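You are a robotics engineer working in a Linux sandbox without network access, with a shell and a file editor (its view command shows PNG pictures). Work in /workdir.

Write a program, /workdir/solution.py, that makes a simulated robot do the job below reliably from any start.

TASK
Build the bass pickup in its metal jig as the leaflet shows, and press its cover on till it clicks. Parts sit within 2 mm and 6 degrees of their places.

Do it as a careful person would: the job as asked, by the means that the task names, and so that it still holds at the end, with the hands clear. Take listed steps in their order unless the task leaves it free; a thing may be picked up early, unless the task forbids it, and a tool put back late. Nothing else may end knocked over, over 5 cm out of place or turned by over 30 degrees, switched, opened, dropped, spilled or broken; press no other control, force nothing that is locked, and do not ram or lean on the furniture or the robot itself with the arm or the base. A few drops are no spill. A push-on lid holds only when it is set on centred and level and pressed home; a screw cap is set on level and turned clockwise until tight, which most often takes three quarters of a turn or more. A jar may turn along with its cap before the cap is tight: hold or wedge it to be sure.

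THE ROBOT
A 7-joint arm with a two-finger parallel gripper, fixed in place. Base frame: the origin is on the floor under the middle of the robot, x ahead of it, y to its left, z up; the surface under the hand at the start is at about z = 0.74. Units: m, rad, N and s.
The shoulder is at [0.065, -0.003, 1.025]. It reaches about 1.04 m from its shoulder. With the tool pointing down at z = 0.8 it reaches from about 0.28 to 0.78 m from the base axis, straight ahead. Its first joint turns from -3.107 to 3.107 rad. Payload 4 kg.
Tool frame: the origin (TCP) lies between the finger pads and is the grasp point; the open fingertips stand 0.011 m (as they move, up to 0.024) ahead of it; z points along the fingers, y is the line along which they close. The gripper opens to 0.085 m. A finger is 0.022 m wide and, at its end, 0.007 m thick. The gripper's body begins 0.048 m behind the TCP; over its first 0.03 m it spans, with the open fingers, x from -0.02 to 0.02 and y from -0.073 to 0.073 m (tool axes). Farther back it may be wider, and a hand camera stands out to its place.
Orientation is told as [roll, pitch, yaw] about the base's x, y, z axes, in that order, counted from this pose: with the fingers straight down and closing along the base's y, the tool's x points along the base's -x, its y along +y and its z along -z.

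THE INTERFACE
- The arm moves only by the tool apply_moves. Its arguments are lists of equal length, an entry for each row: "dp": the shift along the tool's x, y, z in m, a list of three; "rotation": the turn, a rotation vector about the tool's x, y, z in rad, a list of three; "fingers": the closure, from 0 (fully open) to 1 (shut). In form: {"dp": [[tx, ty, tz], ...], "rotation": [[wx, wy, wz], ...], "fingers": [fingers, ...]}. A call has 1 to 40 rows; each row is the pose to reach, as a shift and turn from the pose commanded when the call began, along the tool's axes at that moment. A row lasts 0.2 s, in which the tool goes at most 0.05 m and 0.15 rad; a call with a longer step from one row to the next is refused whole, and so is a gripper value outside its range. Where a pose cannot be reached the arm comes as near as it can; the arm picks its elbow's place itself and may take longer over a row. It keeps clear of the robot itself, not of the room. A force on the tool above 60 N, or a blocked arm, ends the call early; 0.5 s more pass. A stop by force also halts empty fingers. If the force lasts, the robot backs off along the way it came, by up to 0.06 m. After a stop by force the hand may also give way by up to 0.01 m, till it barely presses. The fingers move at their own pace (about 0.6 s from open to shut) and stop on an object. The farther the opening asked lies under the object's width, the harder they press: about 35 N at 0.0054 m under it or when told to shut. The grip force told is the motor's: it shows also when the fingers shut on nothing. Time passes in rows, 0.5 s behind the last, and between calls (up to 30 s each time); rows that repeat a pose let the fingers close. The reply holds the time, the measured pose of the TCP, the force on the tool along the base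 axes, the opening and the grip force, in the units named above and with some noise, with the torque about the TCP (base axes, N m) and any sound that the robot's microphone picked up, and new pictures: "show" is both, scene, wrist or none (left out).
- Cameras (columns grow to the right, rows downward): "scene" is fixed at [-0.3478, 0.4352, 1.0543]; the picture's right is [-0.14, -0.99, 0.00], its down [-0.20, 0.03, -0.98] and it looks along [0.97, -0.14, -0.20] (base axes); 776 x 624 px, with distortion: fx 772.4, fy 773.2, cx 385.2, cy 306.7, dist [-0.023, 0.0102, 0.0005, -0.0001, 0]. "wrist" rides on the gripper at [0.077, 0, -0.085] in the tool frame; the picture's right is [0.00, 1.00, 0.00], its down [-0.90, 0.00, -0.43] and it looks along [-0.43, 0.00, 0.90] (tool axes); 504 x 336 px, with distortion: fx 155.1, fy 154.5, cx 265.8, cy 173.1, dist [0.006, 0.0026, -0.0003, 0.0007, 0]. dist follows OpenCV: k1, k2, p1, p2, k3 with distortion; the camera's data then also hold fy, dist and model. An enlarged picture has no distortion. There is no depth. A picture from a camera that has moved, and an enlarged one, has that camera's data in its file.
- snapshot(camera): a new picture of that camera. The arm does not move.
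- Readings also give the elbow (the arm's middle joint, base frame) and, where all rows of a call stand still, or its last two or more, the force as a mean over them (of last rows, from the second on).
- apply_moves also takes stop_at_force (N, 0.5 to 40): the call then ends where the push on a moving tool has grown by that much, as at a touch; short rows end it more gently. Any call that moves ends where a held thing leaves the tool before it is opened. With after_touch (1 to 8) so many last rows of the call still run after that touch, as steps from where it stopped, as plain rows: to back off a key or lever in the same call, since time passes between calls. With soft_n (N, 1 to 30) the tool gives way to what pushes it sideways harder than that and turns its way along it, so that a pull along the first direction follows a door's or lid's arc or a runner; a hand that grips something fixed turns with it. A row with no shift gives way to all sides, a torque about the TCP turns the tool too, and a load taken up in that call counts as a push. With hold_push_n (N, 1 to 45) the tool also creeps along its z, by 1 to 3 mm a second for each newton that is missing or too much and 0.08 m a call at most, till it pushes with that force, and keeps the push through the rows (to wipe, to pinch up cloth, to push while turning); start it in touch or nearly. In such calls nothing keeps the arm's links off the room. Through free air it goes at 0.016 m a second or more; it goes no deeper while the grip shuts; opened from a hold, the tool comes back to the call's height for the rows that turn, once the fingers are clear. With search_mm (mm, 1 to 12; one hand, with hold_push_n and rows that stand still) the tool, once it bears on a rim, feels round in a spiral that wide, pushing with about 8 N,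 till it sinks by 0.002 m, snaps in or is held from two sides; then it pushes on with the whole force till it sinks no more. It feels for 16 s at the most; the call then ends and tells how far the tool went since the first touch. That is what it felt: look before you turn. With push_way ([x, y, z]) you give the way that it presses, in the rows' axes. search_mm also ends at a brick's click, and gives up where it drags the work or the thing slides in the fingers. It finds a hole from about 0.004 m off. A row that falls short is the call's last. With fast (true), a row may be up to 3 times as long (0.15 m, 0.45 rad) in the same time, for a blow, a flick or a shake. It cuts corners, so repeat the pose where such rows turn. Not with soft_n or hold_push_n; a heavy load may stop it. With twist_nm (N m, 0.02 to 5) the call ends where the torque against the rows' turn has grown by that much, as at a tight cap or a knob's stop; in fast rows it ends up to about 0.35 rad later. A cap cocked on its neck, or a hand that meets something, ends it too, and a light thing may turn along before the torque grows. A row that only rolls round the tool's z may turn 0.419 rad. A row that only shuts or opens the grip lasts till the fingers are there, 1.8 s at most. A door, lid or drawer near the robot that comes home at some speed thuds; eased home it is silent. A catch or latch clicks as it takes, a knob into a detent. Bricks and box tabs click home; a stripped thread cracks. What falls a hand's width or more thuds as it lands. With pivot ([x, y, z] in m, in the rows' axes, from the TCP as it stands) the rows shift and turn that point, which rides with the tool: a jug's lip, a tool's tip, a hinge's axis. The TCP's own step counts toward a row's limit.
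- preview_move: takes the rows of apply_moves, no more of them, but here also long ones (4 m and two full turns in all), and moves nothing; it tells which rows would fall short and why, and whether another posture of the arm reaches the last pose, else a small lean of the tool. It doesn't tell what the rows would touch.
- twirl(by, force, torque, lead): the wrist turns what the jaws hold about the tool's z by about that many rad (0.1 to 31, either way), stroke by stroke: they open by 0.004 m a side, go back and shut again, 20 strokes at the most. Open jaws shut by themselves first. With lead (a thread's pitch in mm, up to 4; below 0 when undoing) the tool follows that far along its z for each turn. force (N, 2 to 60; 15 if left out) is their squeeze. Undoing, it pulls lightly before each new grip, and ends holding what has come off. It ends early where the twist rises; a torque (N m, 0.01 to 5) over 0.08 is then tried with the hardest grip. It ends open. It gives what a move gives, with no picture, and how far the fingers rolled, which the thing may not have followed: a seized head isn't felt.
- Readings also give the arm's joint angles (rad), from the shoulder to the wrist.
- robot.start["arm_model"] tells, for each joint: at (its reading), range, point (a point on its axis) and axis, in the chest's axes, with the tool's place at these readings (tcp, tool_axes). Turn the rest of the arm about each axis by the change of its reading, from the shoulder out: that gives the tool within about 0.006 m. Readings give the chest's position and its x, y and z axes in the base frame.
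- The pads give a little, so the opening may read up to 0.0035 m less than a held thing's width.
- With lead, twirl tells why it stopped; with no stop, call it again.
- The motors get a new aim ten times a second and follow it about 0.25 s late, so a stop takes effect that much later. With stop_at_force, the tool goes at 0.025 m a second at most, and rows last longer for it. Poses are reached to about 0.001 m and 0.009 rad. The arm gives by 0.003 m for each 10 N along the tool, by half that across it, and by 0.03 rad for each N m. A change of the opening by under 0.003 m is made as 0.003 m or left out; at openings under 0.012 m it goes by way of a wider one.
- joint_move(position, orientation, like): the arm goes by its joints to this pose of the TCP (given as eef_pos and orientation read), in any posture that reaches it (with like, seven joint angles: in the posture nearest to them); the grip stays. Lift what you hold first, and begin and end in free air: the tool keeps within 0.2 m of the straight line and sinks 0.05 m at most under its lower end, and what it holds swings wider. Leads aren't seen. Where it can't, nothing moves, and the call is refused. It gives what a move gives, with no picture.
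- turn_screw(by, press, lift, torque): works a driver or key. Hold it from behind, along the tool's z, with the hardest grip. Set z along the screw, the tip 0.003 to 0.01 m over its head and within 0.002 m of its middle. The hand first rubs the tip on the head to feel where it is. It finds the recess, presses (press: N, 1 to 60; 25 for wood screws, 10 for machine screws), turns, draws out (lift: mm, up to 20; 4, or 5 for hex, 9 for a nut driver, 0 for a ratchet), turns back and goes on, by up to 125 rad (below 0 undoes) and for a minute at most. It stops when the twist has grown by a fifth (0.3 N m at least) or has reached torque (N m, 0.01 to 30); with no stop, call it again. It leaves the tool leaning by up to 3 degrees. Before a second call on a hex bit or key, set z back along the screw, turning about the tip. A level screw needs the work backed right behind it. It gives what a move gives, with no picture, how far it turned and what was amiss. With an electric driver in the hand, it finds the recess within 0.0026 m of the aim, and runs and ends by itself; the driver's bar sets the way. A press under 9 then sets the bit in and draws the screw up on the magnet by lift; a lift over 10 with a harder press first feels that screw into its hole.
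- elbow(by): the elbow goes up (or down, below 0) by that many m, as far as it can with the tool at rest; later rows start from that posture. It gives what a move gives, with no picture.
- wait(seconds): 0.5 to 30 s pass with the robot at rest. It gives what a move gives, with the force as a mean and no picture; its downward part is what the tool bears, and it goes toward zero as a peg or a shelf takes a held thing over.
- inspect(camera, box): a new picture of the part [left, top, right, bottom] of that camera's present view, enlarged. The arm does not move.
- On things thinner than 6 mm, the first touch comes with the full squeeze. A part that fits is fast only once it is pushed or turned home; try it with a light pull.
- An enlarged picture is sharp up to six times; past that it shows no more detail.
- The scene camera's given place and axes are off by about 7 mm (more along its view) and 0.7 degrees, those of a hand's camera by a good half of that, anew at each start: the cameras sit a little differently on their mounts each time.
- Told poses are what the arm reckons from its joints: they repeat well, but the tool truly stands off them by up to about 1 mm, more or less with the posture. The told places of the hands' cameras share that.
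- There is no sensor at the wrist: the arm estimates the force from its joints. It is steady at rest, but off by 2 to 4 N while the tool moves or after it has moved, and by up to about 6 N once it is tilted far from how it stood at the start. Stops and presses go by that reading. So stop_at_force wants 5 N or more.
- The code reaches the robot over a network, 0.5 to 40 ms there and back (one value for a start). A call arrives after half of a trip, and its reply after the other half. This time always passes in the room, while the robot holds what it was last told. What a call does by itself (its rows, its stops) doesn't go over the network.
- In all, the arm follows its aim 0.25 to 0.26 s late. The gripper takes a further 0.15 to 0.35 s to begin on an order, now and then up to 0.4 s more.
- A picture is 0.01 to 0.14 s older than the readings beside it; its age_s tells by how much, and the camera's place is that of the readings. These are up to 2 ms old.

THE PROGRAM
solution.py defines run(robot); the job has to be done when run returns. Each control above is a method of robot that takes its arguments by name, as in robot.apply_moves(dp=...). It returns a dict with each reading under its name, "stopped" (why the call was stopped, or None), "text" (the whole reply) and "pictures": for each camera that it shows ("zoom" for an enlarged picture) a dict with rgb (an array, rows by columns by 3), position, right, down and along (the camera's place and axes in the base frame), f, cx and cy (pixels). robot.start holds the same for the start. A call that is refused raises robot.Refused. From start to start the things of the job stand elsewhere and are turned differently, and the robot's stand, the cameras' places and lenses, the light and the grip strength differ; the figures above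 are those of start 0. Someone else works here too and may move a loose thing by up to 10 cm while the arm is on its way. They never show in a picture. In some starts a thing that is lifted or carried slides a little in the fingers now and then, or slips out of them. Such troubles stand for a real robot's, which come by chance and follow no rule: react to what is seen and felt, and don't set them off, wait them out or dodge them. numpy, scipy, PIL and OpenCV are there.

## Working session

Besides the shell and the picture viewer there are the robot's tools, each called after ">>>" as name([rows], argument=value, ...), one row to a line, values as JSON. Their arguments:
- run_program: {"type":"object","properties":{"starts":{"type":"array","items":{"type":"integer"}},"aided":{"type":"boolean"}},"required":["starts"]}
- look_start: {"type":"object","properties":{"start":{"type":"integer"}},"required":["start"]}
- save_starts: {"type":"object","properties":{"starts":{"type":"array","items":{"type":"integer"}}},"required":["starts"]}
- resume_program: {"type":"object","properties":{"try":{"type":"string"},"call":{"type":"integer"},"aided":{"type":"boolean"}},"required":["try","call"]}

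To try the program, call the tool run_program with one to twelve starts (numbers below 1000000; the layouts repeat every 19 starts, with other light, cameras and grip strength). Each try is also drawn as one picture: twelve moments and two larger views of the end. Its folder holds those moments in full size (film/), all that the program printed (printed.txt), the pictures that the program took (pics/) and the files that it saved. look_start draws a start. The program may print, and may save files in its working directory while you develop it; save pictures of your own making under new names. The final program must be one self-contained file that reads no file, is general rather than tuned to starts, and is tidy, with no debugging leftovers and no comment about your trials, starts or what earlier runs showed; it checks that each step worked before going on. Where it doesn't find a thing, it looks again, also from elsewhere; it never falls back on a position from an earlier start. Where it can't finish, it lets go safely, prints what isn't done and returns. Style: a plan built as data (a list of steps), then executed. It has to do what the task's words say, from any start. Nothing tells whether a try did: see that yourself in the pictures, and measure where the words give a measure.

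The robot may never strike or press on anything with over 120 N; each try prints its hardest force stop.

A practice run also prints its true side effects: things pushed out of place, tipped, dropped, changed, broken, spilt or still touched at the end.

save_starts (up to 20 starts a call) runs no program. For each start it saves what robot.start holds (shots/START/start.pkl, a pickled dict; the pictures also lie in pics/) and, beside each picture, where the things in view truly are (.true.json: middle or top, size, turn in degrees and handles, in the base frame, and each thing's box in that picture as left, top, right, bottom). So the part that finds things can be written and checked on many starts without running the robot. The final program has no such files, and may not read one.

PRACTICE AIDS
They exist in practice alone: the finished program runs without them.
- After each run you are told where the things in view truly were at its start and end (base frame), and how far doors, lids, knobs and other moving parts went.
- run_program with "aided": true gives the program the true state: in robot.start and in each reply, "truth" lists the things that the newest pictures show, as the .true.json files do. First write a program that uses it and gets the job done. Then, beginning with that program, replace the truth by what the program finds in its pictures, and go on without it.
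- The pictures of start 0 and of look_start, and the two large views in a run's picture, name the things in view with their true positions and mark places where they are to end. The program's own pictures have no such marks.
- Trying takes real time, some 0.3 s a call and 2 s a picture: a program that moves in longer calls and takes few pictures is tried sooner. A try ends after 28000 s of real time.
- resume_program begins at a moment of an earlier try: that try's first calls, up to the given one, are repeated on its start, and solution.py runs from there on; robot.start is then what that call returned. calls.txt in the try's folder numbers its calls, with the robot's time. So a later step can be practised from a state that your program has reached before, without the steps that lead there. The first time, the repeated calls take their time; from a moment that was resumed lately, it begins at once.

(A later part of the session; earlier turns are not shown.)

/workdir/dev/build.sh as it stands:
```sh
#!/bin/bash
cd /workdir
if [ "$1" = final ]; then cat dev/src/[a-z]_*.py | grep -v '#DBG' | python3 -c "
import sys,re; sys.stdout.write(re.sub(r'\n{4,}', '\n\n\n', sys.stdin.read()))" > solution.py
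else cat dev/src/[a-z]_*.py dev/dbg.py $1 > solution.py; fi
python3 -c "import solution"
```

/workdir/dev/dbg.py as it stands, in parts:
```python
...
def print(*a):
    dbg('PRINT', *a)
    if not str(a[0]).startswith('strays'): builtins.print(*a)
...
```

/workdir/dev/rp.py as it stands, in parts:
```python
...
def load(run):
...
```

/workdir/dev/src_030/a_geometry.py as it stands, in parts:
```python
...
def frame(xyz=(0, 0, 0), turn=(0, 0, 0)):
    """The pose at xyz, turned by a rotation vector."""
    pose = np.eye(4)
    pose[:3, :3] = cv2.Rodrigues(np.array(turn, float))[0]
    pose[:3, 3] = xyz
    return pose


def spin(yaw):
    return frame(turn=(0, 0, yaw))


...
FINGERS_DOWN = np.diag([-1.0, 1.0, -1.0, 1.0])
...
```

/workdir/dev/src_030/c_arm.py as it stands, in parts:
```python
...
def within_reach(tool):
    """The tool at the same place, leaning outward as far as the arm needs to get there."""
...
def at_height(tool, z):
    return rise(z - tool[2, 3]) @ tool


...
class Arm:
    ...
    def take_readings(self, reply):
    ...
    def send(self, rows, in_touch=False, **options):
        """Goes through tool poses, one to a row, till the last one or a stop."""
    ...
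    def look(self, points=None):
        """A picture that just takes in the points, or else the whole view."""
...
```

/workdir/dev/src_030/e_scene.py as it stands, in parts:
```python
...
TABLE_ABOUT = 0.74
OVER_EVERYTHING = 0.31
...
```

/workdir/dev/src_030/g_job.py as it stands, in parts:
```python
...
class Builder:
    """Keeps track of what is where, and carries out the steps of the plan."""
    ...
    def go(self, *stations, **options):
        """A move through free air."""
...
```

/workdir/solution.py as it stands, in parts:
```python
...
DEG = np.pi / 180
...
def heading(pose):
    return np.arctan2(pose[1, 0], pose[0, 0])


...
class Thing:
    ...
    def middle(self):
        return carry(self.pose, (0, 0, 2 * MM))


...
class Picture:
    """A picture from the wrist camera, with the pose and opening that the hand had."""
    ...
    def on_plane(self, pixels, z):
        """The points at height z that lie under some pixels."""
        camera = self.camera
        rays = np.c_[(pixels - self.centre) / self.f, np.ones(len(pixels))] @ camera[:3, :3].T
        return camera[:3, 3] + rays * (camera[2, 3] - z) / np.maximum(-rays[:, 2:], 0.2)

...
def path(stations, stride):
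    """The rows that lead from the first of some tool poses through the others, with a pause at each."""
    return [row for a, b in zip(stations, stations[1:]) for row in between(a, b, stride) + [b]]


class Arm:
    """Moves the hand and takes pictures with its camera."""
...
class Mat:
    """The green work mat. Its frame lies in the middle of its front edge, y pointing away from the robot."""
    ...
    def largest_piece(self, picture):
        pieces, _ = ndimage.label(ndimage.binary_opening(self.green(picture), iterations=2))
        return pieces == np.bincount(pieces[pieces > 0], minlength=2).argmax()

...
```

View /workdir/v/a.png

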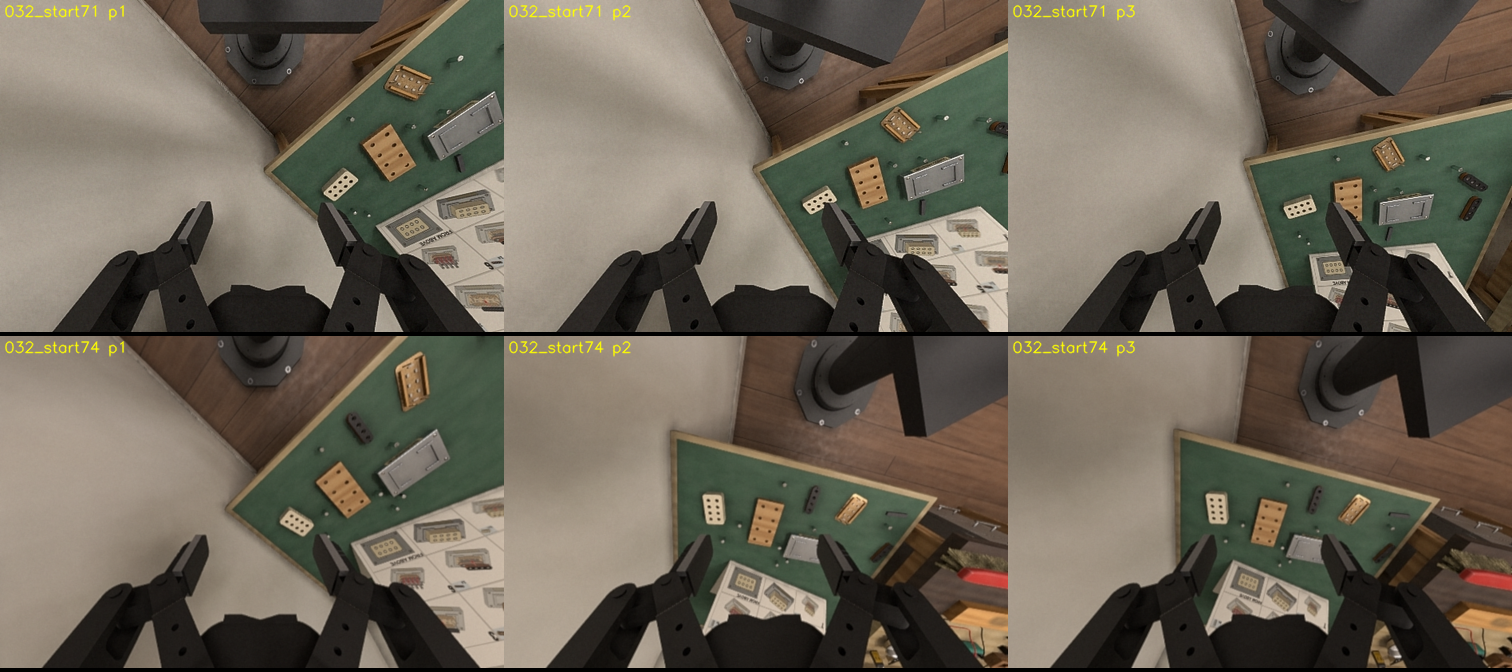

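>>> save_starts(starts=[71,74])

```text
shots/71: start.pkl, pics/000_scene.true.json, pics/000_wrist.true.json
shots/74: start.pkl, pics/000_scene.true.json, pics/000_wrist.true.json
```

```bash
cd /workdir && python3 - <<'E'
import pickle,glob,numpy as np
for s in list(range(19)):
    d=pickle.load(open(f'shots/{s}/start.pkl','rb'))
    print(s,np.round(d['eef_pos'],3),np.round(d['orientation'],2),np.round(d['joint angles'],2),np.round(d['elbow'],2))
E
ls -d runs/*start14 runs/*start33 runs/*start52 runs/*start17 runs/*start36 runs/*start55 2>/dev/null | tr '\n' ' '
```

```text
0 [0.261 0.378 0.984] [0. 0. 0.] [ 1.08  0.34 -0.    1.65  0.    1.15  2.06] [0.13 0.12 1.42]
1 [0.505 0.203 0.987] [0. 0. 0.] [ 0.02  0.56 -0.68  1.41  0.36  1.29  2.42] [ 0.28 -0.    1.38]
2 [0.458 0.293 1.02 ] [ 0. -0.  0.] [ 0.48  0.48 -0.24  1.33  0.11  1.34  2.42] [0.23 0.08 1.4 ]
3 [0.44  0.135 1.047] [0. 0. 0.] [-0.4   0.42 -1.08  1.56  0.38  1.39  2.43] [ 0.21 -0.07  1.41]
4 [0.275 0.369 1.013] [0. 0. 0.] [ 1.04  0.31 -0.    1.59  0.    1.24  2.1 ] [0.13 0.11 1.42]
5 [0.074 0.453 1.   ] [0. 0. 0.] [ 1.5   0.39 -0.05  1.52  0.02  1.23  1.59] [0.08 0.16 1.41]
6 [0.338 0.311 1.018] [-0.  0.  0.] [ 0.8   0.29 -0.04  1.61  0.01  1.25  2.29] [0.15 0.08 1.43]
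7 [0.314 0.336 1.089] [0. 0. 0.] [ 0.9   0.26 -0.03  1.41  0.01  1.47  2.21] [0.13 0.08 1.43]
8 [-0.012  0.45   0.985] [0. 0. 0.] [ 1.66  0.4  -0.09  1.55  0.04  1.19  1.38] [0.05 0.16 1.41]
9 [0.274 0.43  1.011] [0. 0. 0.] [ 1.1   0.44 -0.    1.41  0.    1.3   2.04] [0.14 0.16 1.41]
10 [0.315 0.335 1.042] [0. 0. 0.] [ 0.89  0.28 -0.03  1.54  0.01  1.32  2.22] [0.14 0.09 1.43]
11 [0.22  0.404 0.99 ] [0. 0. 0.] [ 1.17  0.35 -0.02  1.62  0.01  1.18  1.94] [0.12 0.13 1.42]
12 [0.458 0.165 1.047] [0. 0. 0.] [-0.24  0.45 -0.97  1.48  0.38  1.41  2.4 ] [ 0.23 -0.05  1.4 ]
13 [0.438 0.145 1.064] [0. 0. 0.] [-0.28  0.35 -0.9   1.52  0.28  1.41  2.5 ] [ 0.19 -0.05  1.42]
14 [0.316 0.335 1.03 ] [0. 0. 0.] [ 0.89  0.29 -0.03  1.57  0.01  1.28  2.22] [0.14 0.09 1.43]
15 [0.181 0.423 1.041] [ 0. -0.  0.] [1.29 0.32 0.   1.48 0.   1.34 1.85] [0.1  0.13 1.42]
16 [0.27  0.372 1.057] [-0.  0.  0.] [ 1.02  0.29 -0.04  1.48  0.01  1.37  2.08] [0.13 0.1  1.43]
17 [0.248 0.388 1.079] [0. 0. 0.] [ 1.05  0.29 -0.09  1.41  0.03  1.44  2.  ] [0.12 0.1  1.43]
18 [0.346 0.26  1.031] [0. 0. 0.] [ 0.66  0.21 -0.1   1.67  0.02  1.26  2.38] [0.13 0.05 1.44]
runs/023_start14 runs/024_start36 runs/025_start36 runs/026_start33 runs/027_start36 runs/029_start52 
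```

```bash
cd /workdir && python3 - <<'E'
import pickle,glob,numpy as np
for s in (71,74):
    d=pickle.load(open(f'shots/{s}/start.pkl','rb'))
    print(s,np.round(d['eef_pos'],3),np.round(d['orientation'],2),np.round(d['joint angles'],2),np.round(d['elbow'],2))
print(d['text'][:1500])
import json
for j in d['arm_model']['joints'] if isinstance(d['arm_model'],dict) and 'joints' in d['arm_model'] else [d['arm_model']]: print(j)
E
for f in runs/*/pics/000_wrist.json; do python3 -c "
import json,sys
p=json.load(open('$f'))['position']; print('$f'.split('/')[1],round(p[0]+.077,2),round(p[1],2),round(p[2]-.085,2))"; done | awk '{print $1,$2,$3,$4}' | sort -k3 -n | awk '!s[$2" "$3" "$4]++' | head -30
```

```text
71 [ 0.376 -0.003  1.088] [0. 0. 0.] [ 1.91 -0.6   1.21  1.74  0.56  1.63  2.42] [ 0.14 -0.22  1.38]
74 [ 0.543 -0.002  0.99 ] [0. 0. 0.] [-0.53  0.63 -0.92  1.42  0.5   1.34  2.73] [ 0.26 -0.13  1.37]
time: 0.0
eef_pos: [0.543, -0.0015, 0.9901]
orientation: [0.0, 0.0, 0.001]
wrist_force: [0.0, 0.0, 0.0]
torque: [0.0, 0.0, 0.0]
width: 0.0853
gripper_force: 0.1
joint angles: [-0.534, 0.627, -0.925, 1.422, 0.503, 1.339, 2.73]
elbow: [0.2649, -0.13, 1.369]
chest position: [0.0, -0.0001, 1.0248]
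chest axes: [[1.0, 0.0004, 0.0], [-0.0004, 1.0, 0.0], [0.0, 0.0, 1.0]]
{'at': [-0.53407, 0.62622, -0.9252, 1.42314, 0.50196, 1.33884, 2.729], 'range': [[-3.05433, 3.05433], [-2.19911, 2.19911], [-3.05433, 3.05433], [0.03491, 2.53073], [-3.05433, 3.05433], [-2.04204, 2.04204], [-3.05433, 3.05433]], 'point': [[0.06, 0.0, -0.1284], [0.0573, -0.0046, 0.0], [0.1601, -0.0729, 0.1705], [0.2647, -0.1302, 0.3439], [0.4489, -0.0434, 0.2991], [0.5432, -0.0018, 0.2747], [0.5432, -0.0017, 0.1073]], 'axis': [[0.0, 0.0, 1.0], [0.509, 0.8608, 0.0], [-0.5044, 0.2983, -0.8103], [-0.2508, 0.8474, 0.4681], [-0.8914, -0.3907, 0.2296], [-0.4015, 0.9159, -0.0002], [-0.0003, 0.0001, 1.0]], 'slides': [False, False, False, False, False, False, False], 'tcp': [0.5432, -0.0017, -0.0348], 'tool_axes': [[-1.0, -0.0006, -0.0003], [-0.0006, 1.0, -0.0001], [0.0003, -0.0001, -1.0]]}
032_start71 0.38 -0.0 1.09
032_start74 0.54 -0.0 0.99
025_start22 0.5 0.04 1.0
026_start37 0.49 0.05 1.0
029_start38 0.49 0.07 0.99
026_start23 0.54 0.08 1.0
032_start84 0.51 0.08 0.99
024_start21 0.48 0.09 1.08
028_start59 0.45 0.09 1.09
005_start3 0.44 0.13 1.05
029_start46 0.47 0.13 1.05
023_start13 0.44 0.14 1.06
024_start31 0.43 0.15 1.02
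023_start12 0.46 0.16 1.05
026_start30 0.43 0.16 1.05
026_start33 0.48 0.16 1.02
024_start35 0.42 0.18 1.06
028_start61 0.44 0.19 0.99
028_start63 0.42 0.19 1.02
032_start69 0.42 0.19 1.03
005_start1 0.5 0.2 0.99
024_start36 0.41 0.2 1.0
026_start25 0.39 0.22 0.99
015_start18 0.35 0.26 1.03
024_start26 0.48 0.26 1.06
026_start29 0.35 0.27 1.04
029_start44 0.44 0.28 1.07
005_start2 0.46 0.29 1.02
026_start28 0.35 0.3 1.08
002_start6 0.34 0.31 1.02
```

>>> save_starts(starts=[1000,1001,1002,1003,1004,1005,1006,1007,1008,1009,1010,1011,1012,1013,1014,1015,1016,1017,1018,1019])

```text
shots/1000: start.pkl, pics/000_scene.true.json, pics/000_wrist.true.json
shots/1001: start.pkl, pics/000_scene.true.json, pics/000_wrist.true.json
shots/1002: start.pkl, pics/000_scene.true.json, pics/000_wrist.true.json
shots/1003: start.pkl, pics/000_scene.true.json, pics/000_wrist.true.json
shots/1004: start.pkl, pics/000_scene.true.json, pics/000_wrist.true.json
shots/1005: start.pkl, pics/000_scene.true.json, pics/000_wrist.true.json
shots/1006: start.pkl, pics/000_scene.true.json, pics/000_wrist.true.json
shots/1007: start.pkl, pics/000_scene.true.json, pics/000_wrist.true.json
shots/1008: start.pkl, pics/000_scene.true.json, pics/000_wrist.true.json
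shots/1009: start.pkl, pics/000_scene.true.json, pics/000_wrist.true.json
shots/1010: start.pkl, pics/000_scene.true.json, pics/000_wrist.true.json
shots/1011: start.pkl, pics/000_scene.true.json, pics/000_wrist.true.json
shots/1012: start.pkl, pics/000_scene.true.json, pics/000_wrist.true.json
shots/1013: start.pkl, pics/000_scene.true.json, pics/000_wrist.true.json
shots/1014: start.pkl, pics/000_scene.true.json, pics/000_wrist.true.json
shots/1015: start.pkl, pics/000_scene.true.json, pics/000_wrist.true.json
shots/1016: start.pkl, pics/000_scene.true.json, pics/000_wrist.true.json
shots/1017: start.pkl, pics/000_scene.true.json, pics/000_wrist.true.json
shots/1018: start.pkl, pics/000_scene.true.json, pics/000_wrist.true.json
shots/1019: start.pkl, pics/000_scene.true.json, pics/000_wrist.true.json
```

>>> save_starts(starts=[1020,1021,1022,1023,1024,1025,1026,1027,1028,1029,1030,1031,1032,1033,1034,1035,1036,1037,1038,1039])

```text
shots/1020: start.pkl, pics/000_scene.true.json, pics/000_wrist.true.json
shots/1021: start.pkl, pics/000_scene.true.json, pics/000_wrist.true.json
shots/1022: start.pkl, pics/000_scene.true.json, pics/000_wrist.true.json
shots/1023: start.pkl, pics/000_scene.true.json, pics/000_wrist.true.json
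shots/1024: start.pkl, pics/000_scene.true.json, pics/000_wrist.true.json
shots/1025: start.pkl, pics/000_scene.true.json, pics/000_wrist.true.json
shots/1026: start.pkl, pics/000_scene.true.json, pics/000_wrist.true.json
shots/1027: start.pkl, pics/000_scene.true.json, pics/000_wrist.true.json
shots/1028: start.pkl, pics/000_scene.true.json, pics/000_wrist.true.json
shots/1029: start.pkl, pics/000_scene.true.json, pics/000_wrist.true.json
shots/1030: start.pkl, pics/000_scene.true.json, pics/000_wrist.true.json
shots/1031: start.pkl, pics/000_scene.true.json, pics/000_wrist.true.json
shots/1032: start.pkl, pics/000_scene.true.json, pics/000_wrist.true.json
shots/1033: start.pkl, pics/000_scene.true.json, pics/000_wrist.true.json
shots/1034: start.pkl, pics/000_scene.true.json, pics/000_wrist.true.json
shots/1035: start.pkl, pics/000_scene.true.json, pics/000_wrist.true.json
shots/1036: start.pkl, pics/000_scene.true.json, pics/000_wrist.true.json
shots/1037: start.pkl, pics/000_scene.true.json, pics/000_wrist.true.json
shots/1038: start.pkl, pics/000_scene.true.json, pics/000_wrist.true.json
shots/1039: start.pkl, pics/000_scene.true.json, pics/000_wrist.true.json
```

>>> save_starts(starts=[1040,1041,1042,1043,1044,1045,1046,1047,1048,1049,1050,1051,1052,1053,1054,1055,1056,1057,1058,1059])

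```text
shots/1040: start.pkl, pics/000_scene.true.json, pics/000_wrist.true.json
shots/1041: start.pkl, pics/000_scene.true.json, pics/000_wrist.true.json
shots/1042: start.pkl, pics/000_scene.true.json, pics/000_wrist.true.json
shots/1043: start.pkl, pics/000_scene.true.json, pics/000_wrist.true.json
shots/1044: start.pkl, pics/000_scene.true.json, pics/000_wrist.true.json
shots/1045: start.pkl, pics/000_scene.true.json, pics/000_wrist.true.json
shots/1046: start.pkl, pics/000_scene.true.json, pics/000_wrist.true.json
shots/1047: start.pkl, pics/000_scene.true.json, pics/000_wrist.true.json
shots/1048: start.pkl, pics/000_scene.true.json, pics/000_wrist.true.json
shots/1049: start.pkl, pics/000_scene.true.json, pics/000_wrist.true.json
shots/1050: start.pkl, pics/000_scene.true.json, pics/000_wrist.true.json
shots/1051: start.pkl, pics/000_scene.true.json, pics/000_wrist.true.json
shots/1052: start.pkl, pics/000_scene.true.json, pics/000_wrist.true.json
shots/1053: start.pkl, pics/000_scene.true.json, pics/000_wrist.true.json
shots/1054: start.pkl, pics/000_scene.true.json, pics/000_wrist.true.json
shots/1055: start.pkl, pics/000_scene.true.json, pics/000_wrist.true.json
shots/1056: start.pkl, pics/000_scene.true.json, pics/000_wrist.true.json
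shots/1057: start.pkl, pics/000_scene.true.json, pics/000_wrist.true.json
shots/1058: start.pkl, pics/000_scene.true.json, pics/000_wrist.true.json
shots/1059: start.pkl, pics/000_scene.true.json, pics/000_wrist.true.json
```

>>> save_starts(starts=[1060,1061,1062,1063,1064,1065,1066,1067,1068,1069,1070,1071,1072,1073,1074,1075,1076,1077,1078,1079])

```text
shots/1060: start.pkl, pics/000_scene.true.json, pics/000_wrist.true.json
shots/1061: start.pkl, pics/000_scene.true.json, pics/000_wrist.true.json
shots/1062: start.pkl, pics/000_scene.true.json, pics/000_wrist.true.json
shots/1063: start.pkl, pics/000_scene.true.json, pics/000_wrist.true.json
shots/1064: start.pkl, pics/000_scene.true.json, pics/000_wrist.true.json
shots/1065: start.pkl, pics/000_scene.true.json, pics/000_wrist.true.json
shots/1066: start.pkl, pics/000_scene.true.json, pics/000_wrist.true.json
shots/1067: start.pkl, pics/000_scene.true.json, pics/000_wrist.true.json
shots/1068: start.pkl, pics/000_scene.true.json, pics/000_wrist.true.json
shots/1069: start.pkl, pics/000_scene.true.json, pics/000_wrist.true.json
shots/1070: start.pkl, pics/000_scene.true.json, pics/000_wrist.true.json
shots/1071: start.pkl, pics/000_scene.true.json, pics/000_wrist.true.json
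shots/1072: start.pkl, pics/000_scene.true.json, pics/000_wrist.true.json
shots/1073: start.pkl, pics/000_scene.true.json, pics/000_wrist.true.json
shots/1074: start.pkl, pics/000_scene.true.json, pics/000_wrist.true.json
shots/1075: start.pkl, pics/000_scene.true.json, pics/000_wrist.true.json
shots/1076: start.pkl, pics/000_scene.true.json, pics/000_wrist.true.json
shots/1077: start.pkl, pics/000_scene.true.json, pics/000_wrist.true.json
shots/1078: start.pkl, pics/000_scene.true.json, pics/000_wrist.true.json
shots/1079: start.pkl, pics/000_scene.true.json, pics/000_wrist.true.json
```

>>> save_starts(starts=[1080,1081,1082,1083,1084,1085,1086,1087,1088,1089,1090,1091,1092,1093,1094,1095,1096,1097,1098,1099])

```text
shots/1080: start.pkl, pics/000_scene.true.json, pics/000_wrist.true.json
shots/1081: start.pkl, pics/000_scene.true.json, pics/000_wrist.true.json
shots/1082: start.pkl, pics/000_scene.true.json, pics/000_wrist.true.json
shots/1083: start.pkl, pics/000_scene.true.json, pics/000_wrist.true.json
shots/1084: start.pkl, pics/000_scene.true.json, pics/000_wrist.true.json
shots/1085: start.pkl, pics/000_scene.true.json, pics/000_wrist.true.json
shots/1086: start.pkl, pics/000_scene.true.json, pics/000_wrist.true.json
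shots/1087: start.pkl, pics/000_scene.true.json, pics/000_wrist.true.json
shots/1088: start.pkl, pics/000_scene.true.json, pics/000_wrist.true.json
shots/1089: start.pkl, pics/000_scene.true.json, pics/000_wrist.true.json
shots/1090: start.pkl, pics/000_scene.true.json, pics/000_wrist.true.json
shots/1091: start.pkl, pics/000_scene.true.json, pics/000_wrist.true.json
shots/1092: start.pkl, pics/000_scene.true.json, pics/000_wrist.true.json
shots/1093: start.pkl, pics/000_scene.true.json, pics/000_wrist.true.json
shots/1094: start.pkl, pics/000_scene.true.json, pics/000_wrist.true.json
shots/1095: start.pkl, pics/000_scene.true.json, pics/000_wrist.true.json
shots/1096: start.pkl, pics/000_scene.true.json, pics/000_wrist.true.json
shots/1097: start.pkl, pics/000_scene.true.json, pics/000_wrist.true.json
shots/1098: start.pkl, pics/000_scene.true.json, pics/000_wrist.true.json
shots/1099: start.pkl, pics/000_scene.true.json, pics/000_wrist.true.json
```

```bash
cd /workdir && python3 - <<'E'
import pickle,glob,numpy as np
R=[]
for s in list(range(1000,1100))+[71,74]:
    d=pickle.load(open(f'shots/{s}/start.pkl','rb'))
    R.append((d['eef_pos'][1],s,np.round(d['eef_pos'],3),np.round(d['orientation'],2),np.round(d['joint angles'],2),np.round(d['elbow'],2)))
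R.sort(key=lambda r:r[0])
for r in R[:34]+R[-6:]: print(r[1],r[1]%19,r[2],r[3][2],r[4],r[5])
print('others odd:',[ (r[1],r[4]) for r in R[34:] if r[4][1]<0.1 or abs(r[4][2])>0.6 or r[4][6]<1 or abs(r[3]).max()>0.02])
P=np.array([r[2] for r in R]); print(P.min(0),P.max(0))
E
```

```text
1033 7 [ 0.535 -0.042  0.996] 0.0 [ 0.41  0.51  0.8   1.48 -0.37  1.31 -2.72] [0.26 0.08 1.39]
1095 12 [ 0.459 -0.035  1.022] 0.0 [ 0.42  0.27  0.67  1.67 -0.18  1.26 -2.86] [0.17 0.04 1.43]
1092 9 [ 0.376 -0.028  1.007] 0.0 [-2.18 -0.74 -1.25  1.9  -0.69  1.53 -2.09] [0.22 0.24 1.33]
1022 15 [ 0.543 -0.016  0.986] 0.0 [ 0.45  0.54  0.79  1.48 -0.39  1.29 -2.77] [0.26 0.09 1.38]
1064 0 [ 0.458 -0.011  1.033] 0.0 [ 2.16 -0.71  1.52  1.66  0.71  1.54  2.45] [ 0.22 -0.22  1.35]
1023 16 [ 0.46  -0.005  0.995] 0.0 [ 0.87  0.51  1.33  1.74 -0.51  1.31 -2.57] [0.2  0.15 1.39]
1076 12 [ 0.543 -0.004  0.985] -0.0 [ 0.36  0.5   0.59  1.48 -0.28  1.25 -2.88] [0.25 0.07 1.39]
1099 16 [ 0.461 -0.003  1.004] -0.0 [ 0.88  0.49  1.34  1.72 -0.5   1.32 -2.59] [0.2  0.15 1.39]
71 14 [ 0.376 -0.003  1.088] 0.0 [ 1.91 -0.6   1.21  1.74  0.56  1.63  2.42] [ 0.14 -0.22  1.38]
1052 7 [ 0.46  -0.003  1.088] 0.0 [ 2.22 -0.74  1.38  1.51  0.74  1.74  2.39] [ 0.24 -0.22  1.34]
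74 17 [ 0.543 -0.002  0.99 ] 0.0 [-0.53  0.63 -0.92  1.42  0.5   1.34  2.73] [ 0.26 -0.13  1.37]
1044 18 [0.457 0.028 1.089] 0.0 [-0.75  0.46 -1.28  1.46  0.44  1.54  2.63] [ 0.18 -0.13  1.4 ]
1047 2 [0.459 0.035 1.047] 0.0 [-0.67  0.42 -1.11  1.57  0.38  1.39  2.68] [ 0.19 -0.11  1.41]
1071 7 [0.509 0.036 1.036] 0.0 [-0.59  0.6  -1.16  1.43  0.55  1.47  2.58] [ 0.25 -0.14  1.38]
1085 2 [0.459 0.037 1.066] 0.0 [-0.76  0.73 -1.65  1.52  0.73  1.66  2.31] [ 0.25 -0.2   1.34]
1019 12 [0.495 0.061 1.08 ] 0.0 [-0.55  0.54 -1.18  1.36  0.49  1.56  2.56] [ 0.24 -0.12  1.39]
1065 1 [0.539 0.069 1.009] 0.0 [-0.39  0.62 -0.95  1.38  0.5   1.39  2.59] [ 0.28 -0.1   1.37]
1049 4 [0.539 0.071 1.01 ] 0.0 [-0.44  0.67 -1.09  1.38  0.6   1.44  2.51] [ 0.29 -0.12  1.36]
1054 9 [0.453 0.08  1.049] 0.0 [-0.57  0.43 -1.13  1.56  0.39  1.4   2.55] [ 0.2  -0.1   1.41]
1003 15 [0.537 0.085 0.998] 0.0 [-0.37  0.64 -0.96  1.4   0.52  1.37  2.54] [ 0.29 -0.1   1.37]
1070 6 [0.437 0.093 1.091] 0.0 [-0.62  0.44 -1.3   1.48  0.42  1.54  2.47] [ 0.2  -0.11  1.41]
1040 14 [0.45  0.096 1.092] 0.0 [-0.56  0.44 -1.23  1.44  0.42  1.54  2.49] [ 0.2  -0.1   1.41]
1028 2 [0.449 0.097 1.084] -0.0 [-0.54  0.43 -1.18  1.47  0.39  1.51  2.5 ] [ 0.2  -0.1   1.41]
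1080 16 [0.449 0.099 1.066] 0.0 [-0.52  0.43 -1.15  1.51  0.39  1.45  2.5 ] [ 0.2  -0.09  1.41]
1016 9 [0.449 0.099 1.046] 0.0 [-0.51  0.44 -1.12  1.57  0.39  1.39  2.5 ] [ 0.2  -0.09  1.41]
1042 16 [0.46  0.102 1.092] 0.0 [-0.53  0.5  -1.28  1.41  0.48  1.57  2.43] [ 0.23 -0.11  1.4 ]
1063 18 [0.448 0.105 1.091] -0.0 [-0.35  0.31 -0.85  1.45  0.24  1.48  2.64] [ 0.18 -0.05  1.43]
1035 9 [0.442 0.127 1.076] 0.0 [-0.45  0.42 -1.14  1.48  0.38  1.48  2.44] [ 0.21 -0.08  1.41]
1014 7 [0.525 0.134 1.017] 0.0 [-0.2   0.57 -0.84  1.36  0.42  1.39  2.52] [ 0.28 -0.05  1.38]
1000 12 [0.437 0.143 1.091] 0.0 [-0.22  0.3  -0.8   1.44  0.22  1.48  2.56] [ 0.18 -0.03  1.43]
1007 0 [0.432 0.159 1.082] 0.0 [-0.18  0.31 -0.8   1.47  0.22  1.46  2.52] [ 0.18 -0.03  1.43]
1077 13 [0.519 0.159 0.994] 0.0 [-0.15  0.6  -0.83  1.4   0.44  1.33  2.44] [ 0.29 -0.04  1.38]
1012 5 [0.43  0.163 1.054] 0.0 [-0.04  0.29 -0.6   1.54  0.16  1.36  2.57] [ 0.18 -0.01  1.43]
1030 4 [0.504 0.174 1.028] 0.0 [-0.01  0.49 -0.62  1.37  0.28  1.37  2.53] [ 0.25 -0.01  1.4 ]
1004 16 [0.185 0.446 1.03 ] 0.0 [ 1.3   0.38  0.    1.43 -0.    1.33  1.85] [0.11 0.15 1.42]
1072 8 [0.088 0.451 1.069] 0.0 [ 1.56  0.34  0.07  1.37 -0.02  1.43  1.66] [0.07 0.14 1.42]
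1098 15 [0.145 0.452 1.061] 0.0 [ 1.39  0.36  0.01  1.36 -0.    1.42  1.76] [0.09 0.15 1.42]
1018 11 [0.048 0.457 0.988] 0.0 [ 1.57  0.4  -0.04  1.54  0.02  1.2   1.53] [0.07 0.16 1.41]
1086 3 [0.02  0.46  0.989] 0.0 [1.66 0.41 0.   1.52 0.   1.21 1.49] [0.05 0.17 1.41]
1075 11 [0.084 0.461 0.994] 0.0 [ 1.5   0.41 -0.02  1.51  0.01  1.22  1.62] [0.08 0.17 1.41]
others odd: [(1045, array([-0.02,  0.47, -0.66,  1.51,  0.3 ,  1.27,  2.46])), (1062, array([-0.02,  0.32, -0.67,  1.61,  0.21,  1.28,  2.45])), (1078, array([ 0.04,  0.26, -0.62,  1.73,  0.16,  1.2 ,  2.44])), (1015, array([ 0.03,  0.55, -0.64,  1.4 ,  0.33,  1.29,  2.46])), (1024, array([-0.01,  0.53, -0.7 ,  1.43,  0.35,  1.31,  2.43]))]
[-0.044 -0.042  0.982] [0.543 0.461 1.092]
```

```bash
cd /workdir && cat > dev/s1.py <<'E'
import sys,pickle,json,types; sys.path[:0]=['/workdir','/workdir/dev']
from solution import *
out=[]
for s in [1033,1095,1092,1022,1064,1023,1076,1099,71,1052,74,1044,1047,1071,1085,1065,1049,1003,1086,1072]:
    d=pickle.load(open(f'shots/{s}/start.pkl','rb'))
    arm=Arm(types.SimpleNamespace(start=d)); p=Picture(d['pictures']['wrist'],arm)
    m=Mat([p],0.74)
    spots=p.on_plane(np.argwhere(m.largest_piece(p))[:,::-1],0.74)
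    u=lambda q:(q[...,0]-q[...,1])/2**.5
    e=np.percentile(u(spots),99.9)
    print(s,s%19,'mat edge u %.3f'%e,'tcp %.3f'%(e-u(arm.pose[:3,3])),'elbow %.3f'%(e-u(np.array(d['elbow']))),'mid',m.middle.round(2),'yaw %.0f'%(heading(m.pose)/DEG),np.round(d['joint angles'],2))
E
python3 dev/s1.py; cat dev/dbg.py | head -60; grep -n "def survey" -A32 dev/src/g_job.py | grep DBG
```

```text
1033 7 mat edge u 0.528 tcp 0.120 elbow 0.401 mid [0.54 0.18 0.74] yaw -44 [ 0.41  0.51  0.8   1.48 -0.37  1.31 -2.72]
1095 12 mat edge u 0.425 tcp 0.076 elbow 0.335 mid [0.48 0.31 0.74] yaw -45 [ 0.42  0.27  0.67  1.67 -0.18  1.26 -2.86]
1092 9 mat edge u 0.332 tcp 0.046 elbow 0.351 mid [0.48 0.36 0.74] yaw -45 [-2.18 -0.74 -1.25  1.9  -0.69  1.53 -2.09]
1022 15 mat edge u 0.477 tcp 0.081 elbow 0.356 mid [0.51 0.21 0.74] yaw -45 [ 0.45  0.54  0.79  1.48 -0.39  1.29 -2.77]
1064 0 mat edge u 0.426 tcp 0.094 elbow 0.118 mid [0.52 0.36 0.74] yaw -45 [ 2.16 -0.71  1.52  1.66  0.71  1.54  2.45]
1023 16 mat edge u 0.376 tcp 0.048 elbow 0.342 mid [0.55 0.36 0.74] yaw -45 [ 0.87  0.51  1.33  1.74 -0.51  1.31 -2.57]
1076 12 mat edge u 0.425 tcp 0.038 elbow 0.294 mid [0.53 0.27 0.74] yaw -45 [ 0.36  0.5   0.59  1.48 -0.28  1.25 -2.88]
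1099 16 mat edge u 0.377 tcp 0.049 elbow 0.344 mid [0.52 0.35 0.74] yaw -45 [ 0.88  0.49  1.34  1.72 -0.5   1.32 -2.59]
71 14 mat edge u 0.326 tcp 0.057 elbow 0.071 mid [0.39 0.39 0.74] yaw -45 [ 1.91 -0.6   1.21  1.74  0.56  1.63  2.42]
1052 7 mat edge u 0.529 tcp 0.202 elbow 0.207 mid [0.45 0.27 0.74] yaw -45 [ 2.22 -0.74  1.38  1.51  0.74  1.74  2.39]
74 17 mat edge u 0.526 tcp 0.141 elbow 0.247 mid [0.55 0.25 0.74] yaw -45 [-0.53  0.63 -0.92  1.42  0.5   1.34  2.73]
1044 18 mat edge u 0.429 tcp 0.126 elbow 0.206 mid [0.5  0.42 0.74] yaw -45 [-0.75  0.46 -1.28  1.46  0.44  1.54  2.63]
1047 2 mat edge u 0.381 tcp 0.081 elbow 0.171 mid [0.47 0.37 0.74] yaw -45 [-0.67  0.42 -1.11  1.57  0.38  1.39  2.68]
1071 7 mat edge u 0.527 tcp 0.193 elbow 0.255 mid [0.48 0.24 0.74] yaw -45 [-0.59  0.6  -1.16  1.43  0.55  1.47  2.58]
1085 2 mat edge u 0.384 tcp 0.086 elbow 0.066 mid [0.47 0.4  0.74] yaw -45 [-0.76  0.73 -1.65  1.52  0.73  1.66  2.31]
1065 1 mat edge u 0.525 tcp 0.193 elbow 0.258 mid [0.55 0.33 0.74] yaw -45 [-0.39  0.62 -0.95  1.38  0.5   1.39  2.59]
1049 4 mat edge u 0.422 tcp 0.092 elbow 0.134 mid [0.5  0.27 0.74] yaw -45 [-0.44  0.67 -1.09  1.38  0.6   1.44  2.51]
1003 15 mat edge u 0.479 tcp 0.160 elbow 0.210 mid [0.51 0.27 0.74] yaw -45 [-0.37  0.64 -0.96  1.4   0.52  1.37  2.54]
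1086 3 mat edge u 0.195 tcp 0.506 elbow 0.277 mid [0.36 0.42 0.74] yaw -52 [1.66 0.41 0.   1.52 0.   1.21 1.49]
1072 8 mat edge u 0.431 tcp 0.687 elbow 0.482 mid [0.4  0.4  0.74] yaw -30 [ 1.56  0.34  0.07  1.37 -0.02  1.43  1.66]


# ---- development harness
import pickle, traceback, builtins, time as _time
np.set_printoptions(precision=2, suppress=True, linewidth=200)
_LOG = dict(log=[], states=[], truth=[]); _OUT = []; _CALLS = [0]
def sv(T):
    v = to_vector(T); return np.r_[v[:3] / MM, v[3:] / DEG]
def dbg(*a, keep=None):
    _OUT.append(f'[{_CALLS[0]}/p{len(_LOG["log"])}] ' + ' '.join(str(x) for x in a))
    if keep is not None:
        _LOG.update(mount=keep.arm.mount, jig=keep.jig.pose, loose=[(t.shape.name, t.pose) for t in keep.loose])
def print(*a):
    dbg('PRINT', *a)
    if not str(a[0]).startswith('strays'): builtins.print(*a)
_look = Arm.look
def _logged_look(self, points=None):
    p = _look(self, points); _CALLS[0] += 1
    _LOG['log'].append(dict(tag='over' if points is None else 'zoom', tool=p.tool, opening=p.opening, f=p.f, cx=p.centre[0] + .5, cy=p.centre[1] + .5, call=_CALLS[0]))
    _LOG.setdefault('m0', self.mount); _LOG['mount'] = self.mount
    return p
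Arm.look = _logged_look
_take = Arm.take_readings
def _logged_take(self, reply):
    _take(self, reply); _CALLS[0] += hasattr(self, 'aim')
    if reply.get('stopped') or 'heard' in reply or 'short' in reply['text']: dbg('   !', reply.get('stopped'), reply.get('heard'), reply['text'][:300].split('time:')[0].replace('\n', ' | '))
    if 'truth' in reply: _LOG['truth'].append((_CALLS[0], reply['truth']))
Arm.take_readings = _logged_take
_run = run
def run(robot):
    t0 = _time.time()
    try: _run(robot)
    except Exception: dbg(traceback.format_exc()); builtins.print(traceback.format_exc()[-400:])
    finally:
        dbg('real time', round(_time.time() - t0), 'cpu', round(_time.process_time()))
        open('dbg.txt', 'w').write('\n'.join(_OUT) + '\n'); pickle.dump(_LOG, open('log.pkl', 'wb'))
LOOSE_SHAPES = [s for s in SIGNS if s is not JIG]
170-        dbg('survey', sv(self.jig.pose), [t.shape.name[:3] for t in self.loose], keep=self)  #DBG
```

```bash
cd /workdir && cat > dev/x_start.py <<'E'


def run(robot):
    import builtins
    b = Builder(robot); arm = b.arm; out = []
    take = arm.take_readings
    def logged(reply):
        take(reply); e = np.array(reply['elbow']); t = arm.pose[:3, 3]
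        out.append(f"u tcp {(t[0]-t[1])/2**.5:.3f} elbow {(e[0]-e[1])/2**.5:.3f} z {e[2]:.2f} {np.round(arm.joints, 2)} {reply['stopped'] or ''} t {reply['time']:.1f}")
    arm.take_readings = logged
    logged(robot.start)
    try:
        height = TABLE_ABOUT + OVER_EVERYTHING
        b.go(at_height(arm.aim, max(height, arm.aim[2, 3])))
        overviews = [arm.look()]
        x, y, _ = Mat(overviews, TABLE_ABOUT).middle
        shift, turn, start = np.array([x, y, height]) - arm.aim[:3, 3], arm.joints[6], arm.aim
        rows = [frame(s * shift) @ start @ spin(s * turn) for s in np.linspace(0, 0.5, 16)[1:]]
        for i in range(0, 15, 3): arm.send(rows[i:i + 3])
        for _ in range(2):
            x, y, _ = Mat(overviews, TABLE_ABOUT).middle
            over_middle = frame((x, y, height), (0, 0, np.arctan2(y, x) - np.pi))
            rows = path([arm.aim, within_reach(over_middle @ frame((0.06, 0, 0)) @ FINGERS_DOWN)], 0.025)
            for i in range(0, len(rows), 6): arm.send(rows[i:i + 6])
            overviews.append(arm.look()); out.append('look')
        arm.take_readings(robot.elbow(by=0.4)); out.append('elbow')
    except Exception:
        out.append(traceback.format_exc())
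    open('dbg.txt', 'w').write('\n'.join(out) + '\n')
E
dev/build.sh dev/x_start.py
```

```text
(no output)
```

>>> run_program(starts=[71,1092,1076,1064], aided=true)

```text
start 71: the program ran to its end; ended at 11 s after 13 calls; force stops 0; side effects: none; picture: runs/039_start71/film.png
truly, at the start (base frame, m): brass baseplate middle [0.266, 0.312, 0.751], turned 73.0 degrees; grey ferrite bar middle [0.456, 0.53, 0.744], turned -142.0 degrees; wound bobbin middle [0.202, 0.558, 0.746], turned 92.0 degrees; steel pole piece middle [0.342, 0.202, 0.751], turned -80.0 degrees; steel pole piece middle [0.225, 0.383, 0.751], turned -113.0 degrees; steel pole piece middle [0.616, 0.28, 0.751], turned 173.0 degrees; steel pole piece middle [0.626, 0.326, 0.751], turned -64.0 degrees; steel pole piece middle [0.202, 0.477, 0.751], turned -53.0 degrees; steel pole piece middle [0.357, 0.349, 0.751], turned 83.0 degrees; steel pole piece middle [0.529, 0.455, 0.751], turned 123.0 degrees; steel pole piece middle [0.324, 0.413, 0.751], turned 26.0 degrees; cream bass pickup cover middle [0.522, 0.213, 0.751], turned 145.0 degrees
truly, at the end (base frame, m): brass baseplate middle [0.266, 0.312, 0.751], turned 73.0 degrees; grey ferrite bar middle [0.456, 0.53, 0.744], turned -142.0 degrees; wound bobbin middle [0.259, 0.638, 0.746], turned 36.0 degrees; wound bobbin middle [0.202, 0.558, 0.746], turned 92.0 degrees; steel pole piece middle [0.342, 0.202, 0.751], turned -80.0 degrees; steel pole piece middle [0.225, 0.383, 0.751], turned -113.0 degrees; steel pole piece middle [0.616, 0.28, 0.751], turned 173.0 degrees; steel pole piece middle [0.626, 0.326, 0.751], turned -64.0 degrees; steel pole piece middle [0.202, 0.477, 0.751],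 turned -53.0 degrees; steel pole piece middle [0.357, 0.349, 0.751], turned 83.0 degrees; steel pole piece middle [0.529, 0.455, 0.751], turned 123.0 degrees; steel pole piece middle [0.324, 0.413, 0.751], turned 26.0 degrees; cream bass pickup cover middle [0.522, 0.213, 0.751], turned 145.0 degrees; pole block middle [0.43, 0.324, 0.748], turned -45.0 degrees; bass pickup leaflet middle [0.614, 0.596, 0.873], turned -47.0 degrees

start 1092: the program ran to its end; ended at 18 s after 16 calls; force stops 0; side effects: none; picture: runs/039_start1092/film.png
truly, at the start (base frame, m): brass baseplate middle [0.269, 0.448, 0.751], turned -62.0 degrees; grey ferrite bar middle [0.155, 0.467, 0.744], turned -78.0 degrees; wound bobbin middle [0.467, 0.567, 0.746], turned 23.0 degrees; wound bobbin middle [0.349, 0.292, 0.746], turned 144.0 degrees; steel pole piece middle [0.397, 0.417, 0.751], turned 146.0 degrees; steel pole piece middle [0.313, 0.62, 0.751], turned -28.0 degrees; steel pole piece middle [0.527, 0.259, 0.751], turned -73.0 degrees; steel pole piece middle [0.503, 0.519, 0.751], turned -34.0 degrees; steel pole piece middle [0.613, 0.451, 0.751], turned 86.0 degrees; steel pole piece middle [0.48, 0.46, 0.751], turned 96.0 degrees; steel pole piece middle [0.42, 0.605, 0.751], turned -84.0 degrees; steel pole piece middle [0.441, 0.557, 0.751], turned -53.0 degrees; cream bass pickup cover middle [0.623, 0.32, 0.751], turned -23.0 degrees
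truly, at the end (base frame, m): brass baseplate middle [0.269, 0.448, 0.751], turned -62.0 degrees; grey ferrite bar middle [0.155, 0.467, 0.744], turned -78.0 degrees; wound bobbin middle [0.467, 0.567, 0.746], turned 23.0 degrees; wound bobbin middle [0.349, 0.292, 0.746], turned 144.0 degrees; steel pole piece middle [0.397, 0.417, 0.751], turned 146.0 degrees; steel pole piece middle [0.313, 0.62, 0.751], turned -28.0 degrees; steel pole piece middle [0.527, 0.259, 0.751], turned -73.0 degrees; steel pole piece middle [0.503, 0.519, 0.751], turned -34.0 degrees; steel pole piece middle [0.613, 0.451, 0.751], turned 86.0 degrees; steel pole piece middle [0.48, 0.46, 0.751], turned 96.0 degrees; steel pole piece middle [0.42, 0.605, 0.751], turned -84.0 degrees; steel pole piece middle [0.441, 0.557, 0.751], turned -53.0 degrees; cream bass pickup cover middle [0.623, 0.32, 0.751], turned -23.0 degrees; pole block middle [0.465, 0.359, 0.748], turned -45.0 degrees; bass pickup leaflet middle [0.598, 0.689, 0.873], turned -40.0 degrees

start 1076: the program ran to its end; ended at 15 s after 15 calls; force stops 0; side effects: none; picture: runs/039_start1076/film.png
truly, at the start (base frame, m): brass baseplate middle [0.367, 0.631, 0.751], turned 22.0 degrees; grey ferrite bar middle [0.365, 0.332, 0.744], turned 121.0 degrees; wound bobbin middle [0.333, 0.457, 0.746], turned 150.0 degrees; wound bobbin middle [0.261, 0.389, 0.746], turned -67.0 degrees; steel pole piece middle [0.425, 0.546, 0.751], turned 135.0 degrees; steel pole piece middle [0.689, 0.371, 0.751], turned 77.0 degrees; steel pole piece middle [0.589, 0.386, 0.751], turned 34.0 degrees; steel pole piece middle [0.515, 0.523, 0.751], turned -2.0 degrees; steel pole piece middle [0.413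, 0.355, 0.751], turned 59.0 degrees; steel pole piece middle [0.439, 0.301, 0.751], turned 65.0 degrees; steel pole piece middle [0.611, 0.487, 0.751], turned -43.0 degrees; steel pole piece middle [0.445, 0.181, 0.751], turned 123.0 degrees; cream bass pickup cover middle [0.604, 0.199, 0.751], turned 87.0 degrees; pole block middle [0.536, 0.289, 0.748], turned -45.0 degrees
truly, at the end (base frame, m): brass baseplate middle [0.367, 0.631, 0.751], turned 22.0 degrees; grey ferrite bar middle [0.365, 0.332, 0.744], turned 121.0 degrees; wound bobbin middle [0.333, 0.457, 0.746], turned 150.0 degrees; wound bobbin middle [0.261, 0.389, 0.746], turned -67.0 degrees; steel pole piece middle [0.425, 0.546, 0.751], turned 135.0 degrees; steel pole piece middle [0.689, 0.371, 0.751], turned 77.0 degrees; steel pole piece middle [0.589, 0.386, 0.751], turned 34.0 degrees; steel pole piece middle [0.515, 0.523, 0.751], turned -2.0 degrees; steel pole piece middle [0.413, 0.355, 0.751], turned 59.0 degrees; steel pole piece middle [0.439, 0.301, 0.751], turned 65.0 degrees; steel pole piece middle [0.611, 0.487, 0.751], turned -43.0 degrees; steel pole piece middle [0.445, 0.181, 0.751], turned 123.0 degrees; cream bass pickup cover middle [0.604, 0.199, 0.751], turned 87.0 degrees; pole block middle [0.536, 0.289, 0.748], turned -45.0 degrees; bass pickup leaflet middle [0.694, 0.587, 0.873], turned -43.0 degrees

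start 1064: the program ran to its end; ended at 11 s after 13 calls; force stops 0; side effects: none; picture: runs/039_start1064/film.png
truly, at the start (base frame, m): brass baseplate middle [0.451, 0.611, 0.751], turned -157.0 degrees; grey ferrite bar middle [0.387, 0.45, 0.744], turned 131.0 degrees; wound bobbin middle [0.365, 0.357, 0.746], turned 36.0 degrees; wound bobbin middle [0.341, 0.56, 0.746], turned -169.0 degrees; steel pole piece middle [0.32, 0.38, 0.751], turned -56.0 degrees; steel pole piece middle [0.674, 0.423, 0.751], turned 147.0 degrees; steel pole piece middle [0.566, 0.557, 0.751], turned -130.0 degrees; steel pole piece middle [0.543, 0.524, 0.751], turned 120.0 degrees; steel pole piece middle [0.457, 0.404, 0.751], turned 81.0 degrees; steel pole piece middle [0.593, 0.197, 0.751], turned 175.0 degrees; steel pole piece middle [0.681, 0.25, 0.751], turned -70.0 degrees; steel pole piece middle [0.389, 0.526, 0.751], turned -66.0 degrees; cream bass pickup cover middle [0.442, 0.305, 0.751], turned -134.0 degrees
truly, at the end (base frame, m): brass baseplate middle [0.451, 0.611, 0.751], turned -157.0 degrees; grey ferrite bar middle [0.387, 0.45, 0.744], turned 131.0 degrees; wound bobbin middle [0.365, 0.357, 0.746], turned 36.0 degrees; wound bobbin middle [0.341, 0.56, 0.746], turned -169.0 degrees; steel pole piece middle [0.32, 0.38, 0.751], turned -56.0 degrees; steel pole piece middle [0.674, 0.423, 0.751], turned 147.0 degrees; steel pole piece middle [0.566, 0.557, 0.751], turned -130.0 degrees; steel pole piece middle [0.543, 0.524, 0.751], turned 120.0 degrees; steel pole piece middle [0.457, 0.404, 0.751], turned 81.0 degrees; steel pole piece middle [0.593, 0.197, 0.751], turned 175.0 degrees; steel pole piece middle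 [0.681, 0.25, 0.751], turned -70.0 degrees; steel pole piece middle [0.389, 0.526, 0.751], turned -66.0 degrees; cream bass pickup cover middle [0.442, 0.305, 0.751], turned -134.0 degrees; pole block middle [0.571, 0.324, 0.748], turned -45.0 degrees
```

```bash
cd /workdir && for s in 71 1092 1076 1064; do echo == $s; cat runs/033_start$s/dbg.txt; done
```

```text
== 71
== 1092
== 1076
== 1064cat: runs/033_start71/dbg.txt: No such file or directory
cat: runs/033_start1092/dbg.txt: No such file or directory
cat: runs/033_start1076/dbg.txt: No such file or directory
cat: runs/033_start1064/dbg.txt: No such file or directory
```

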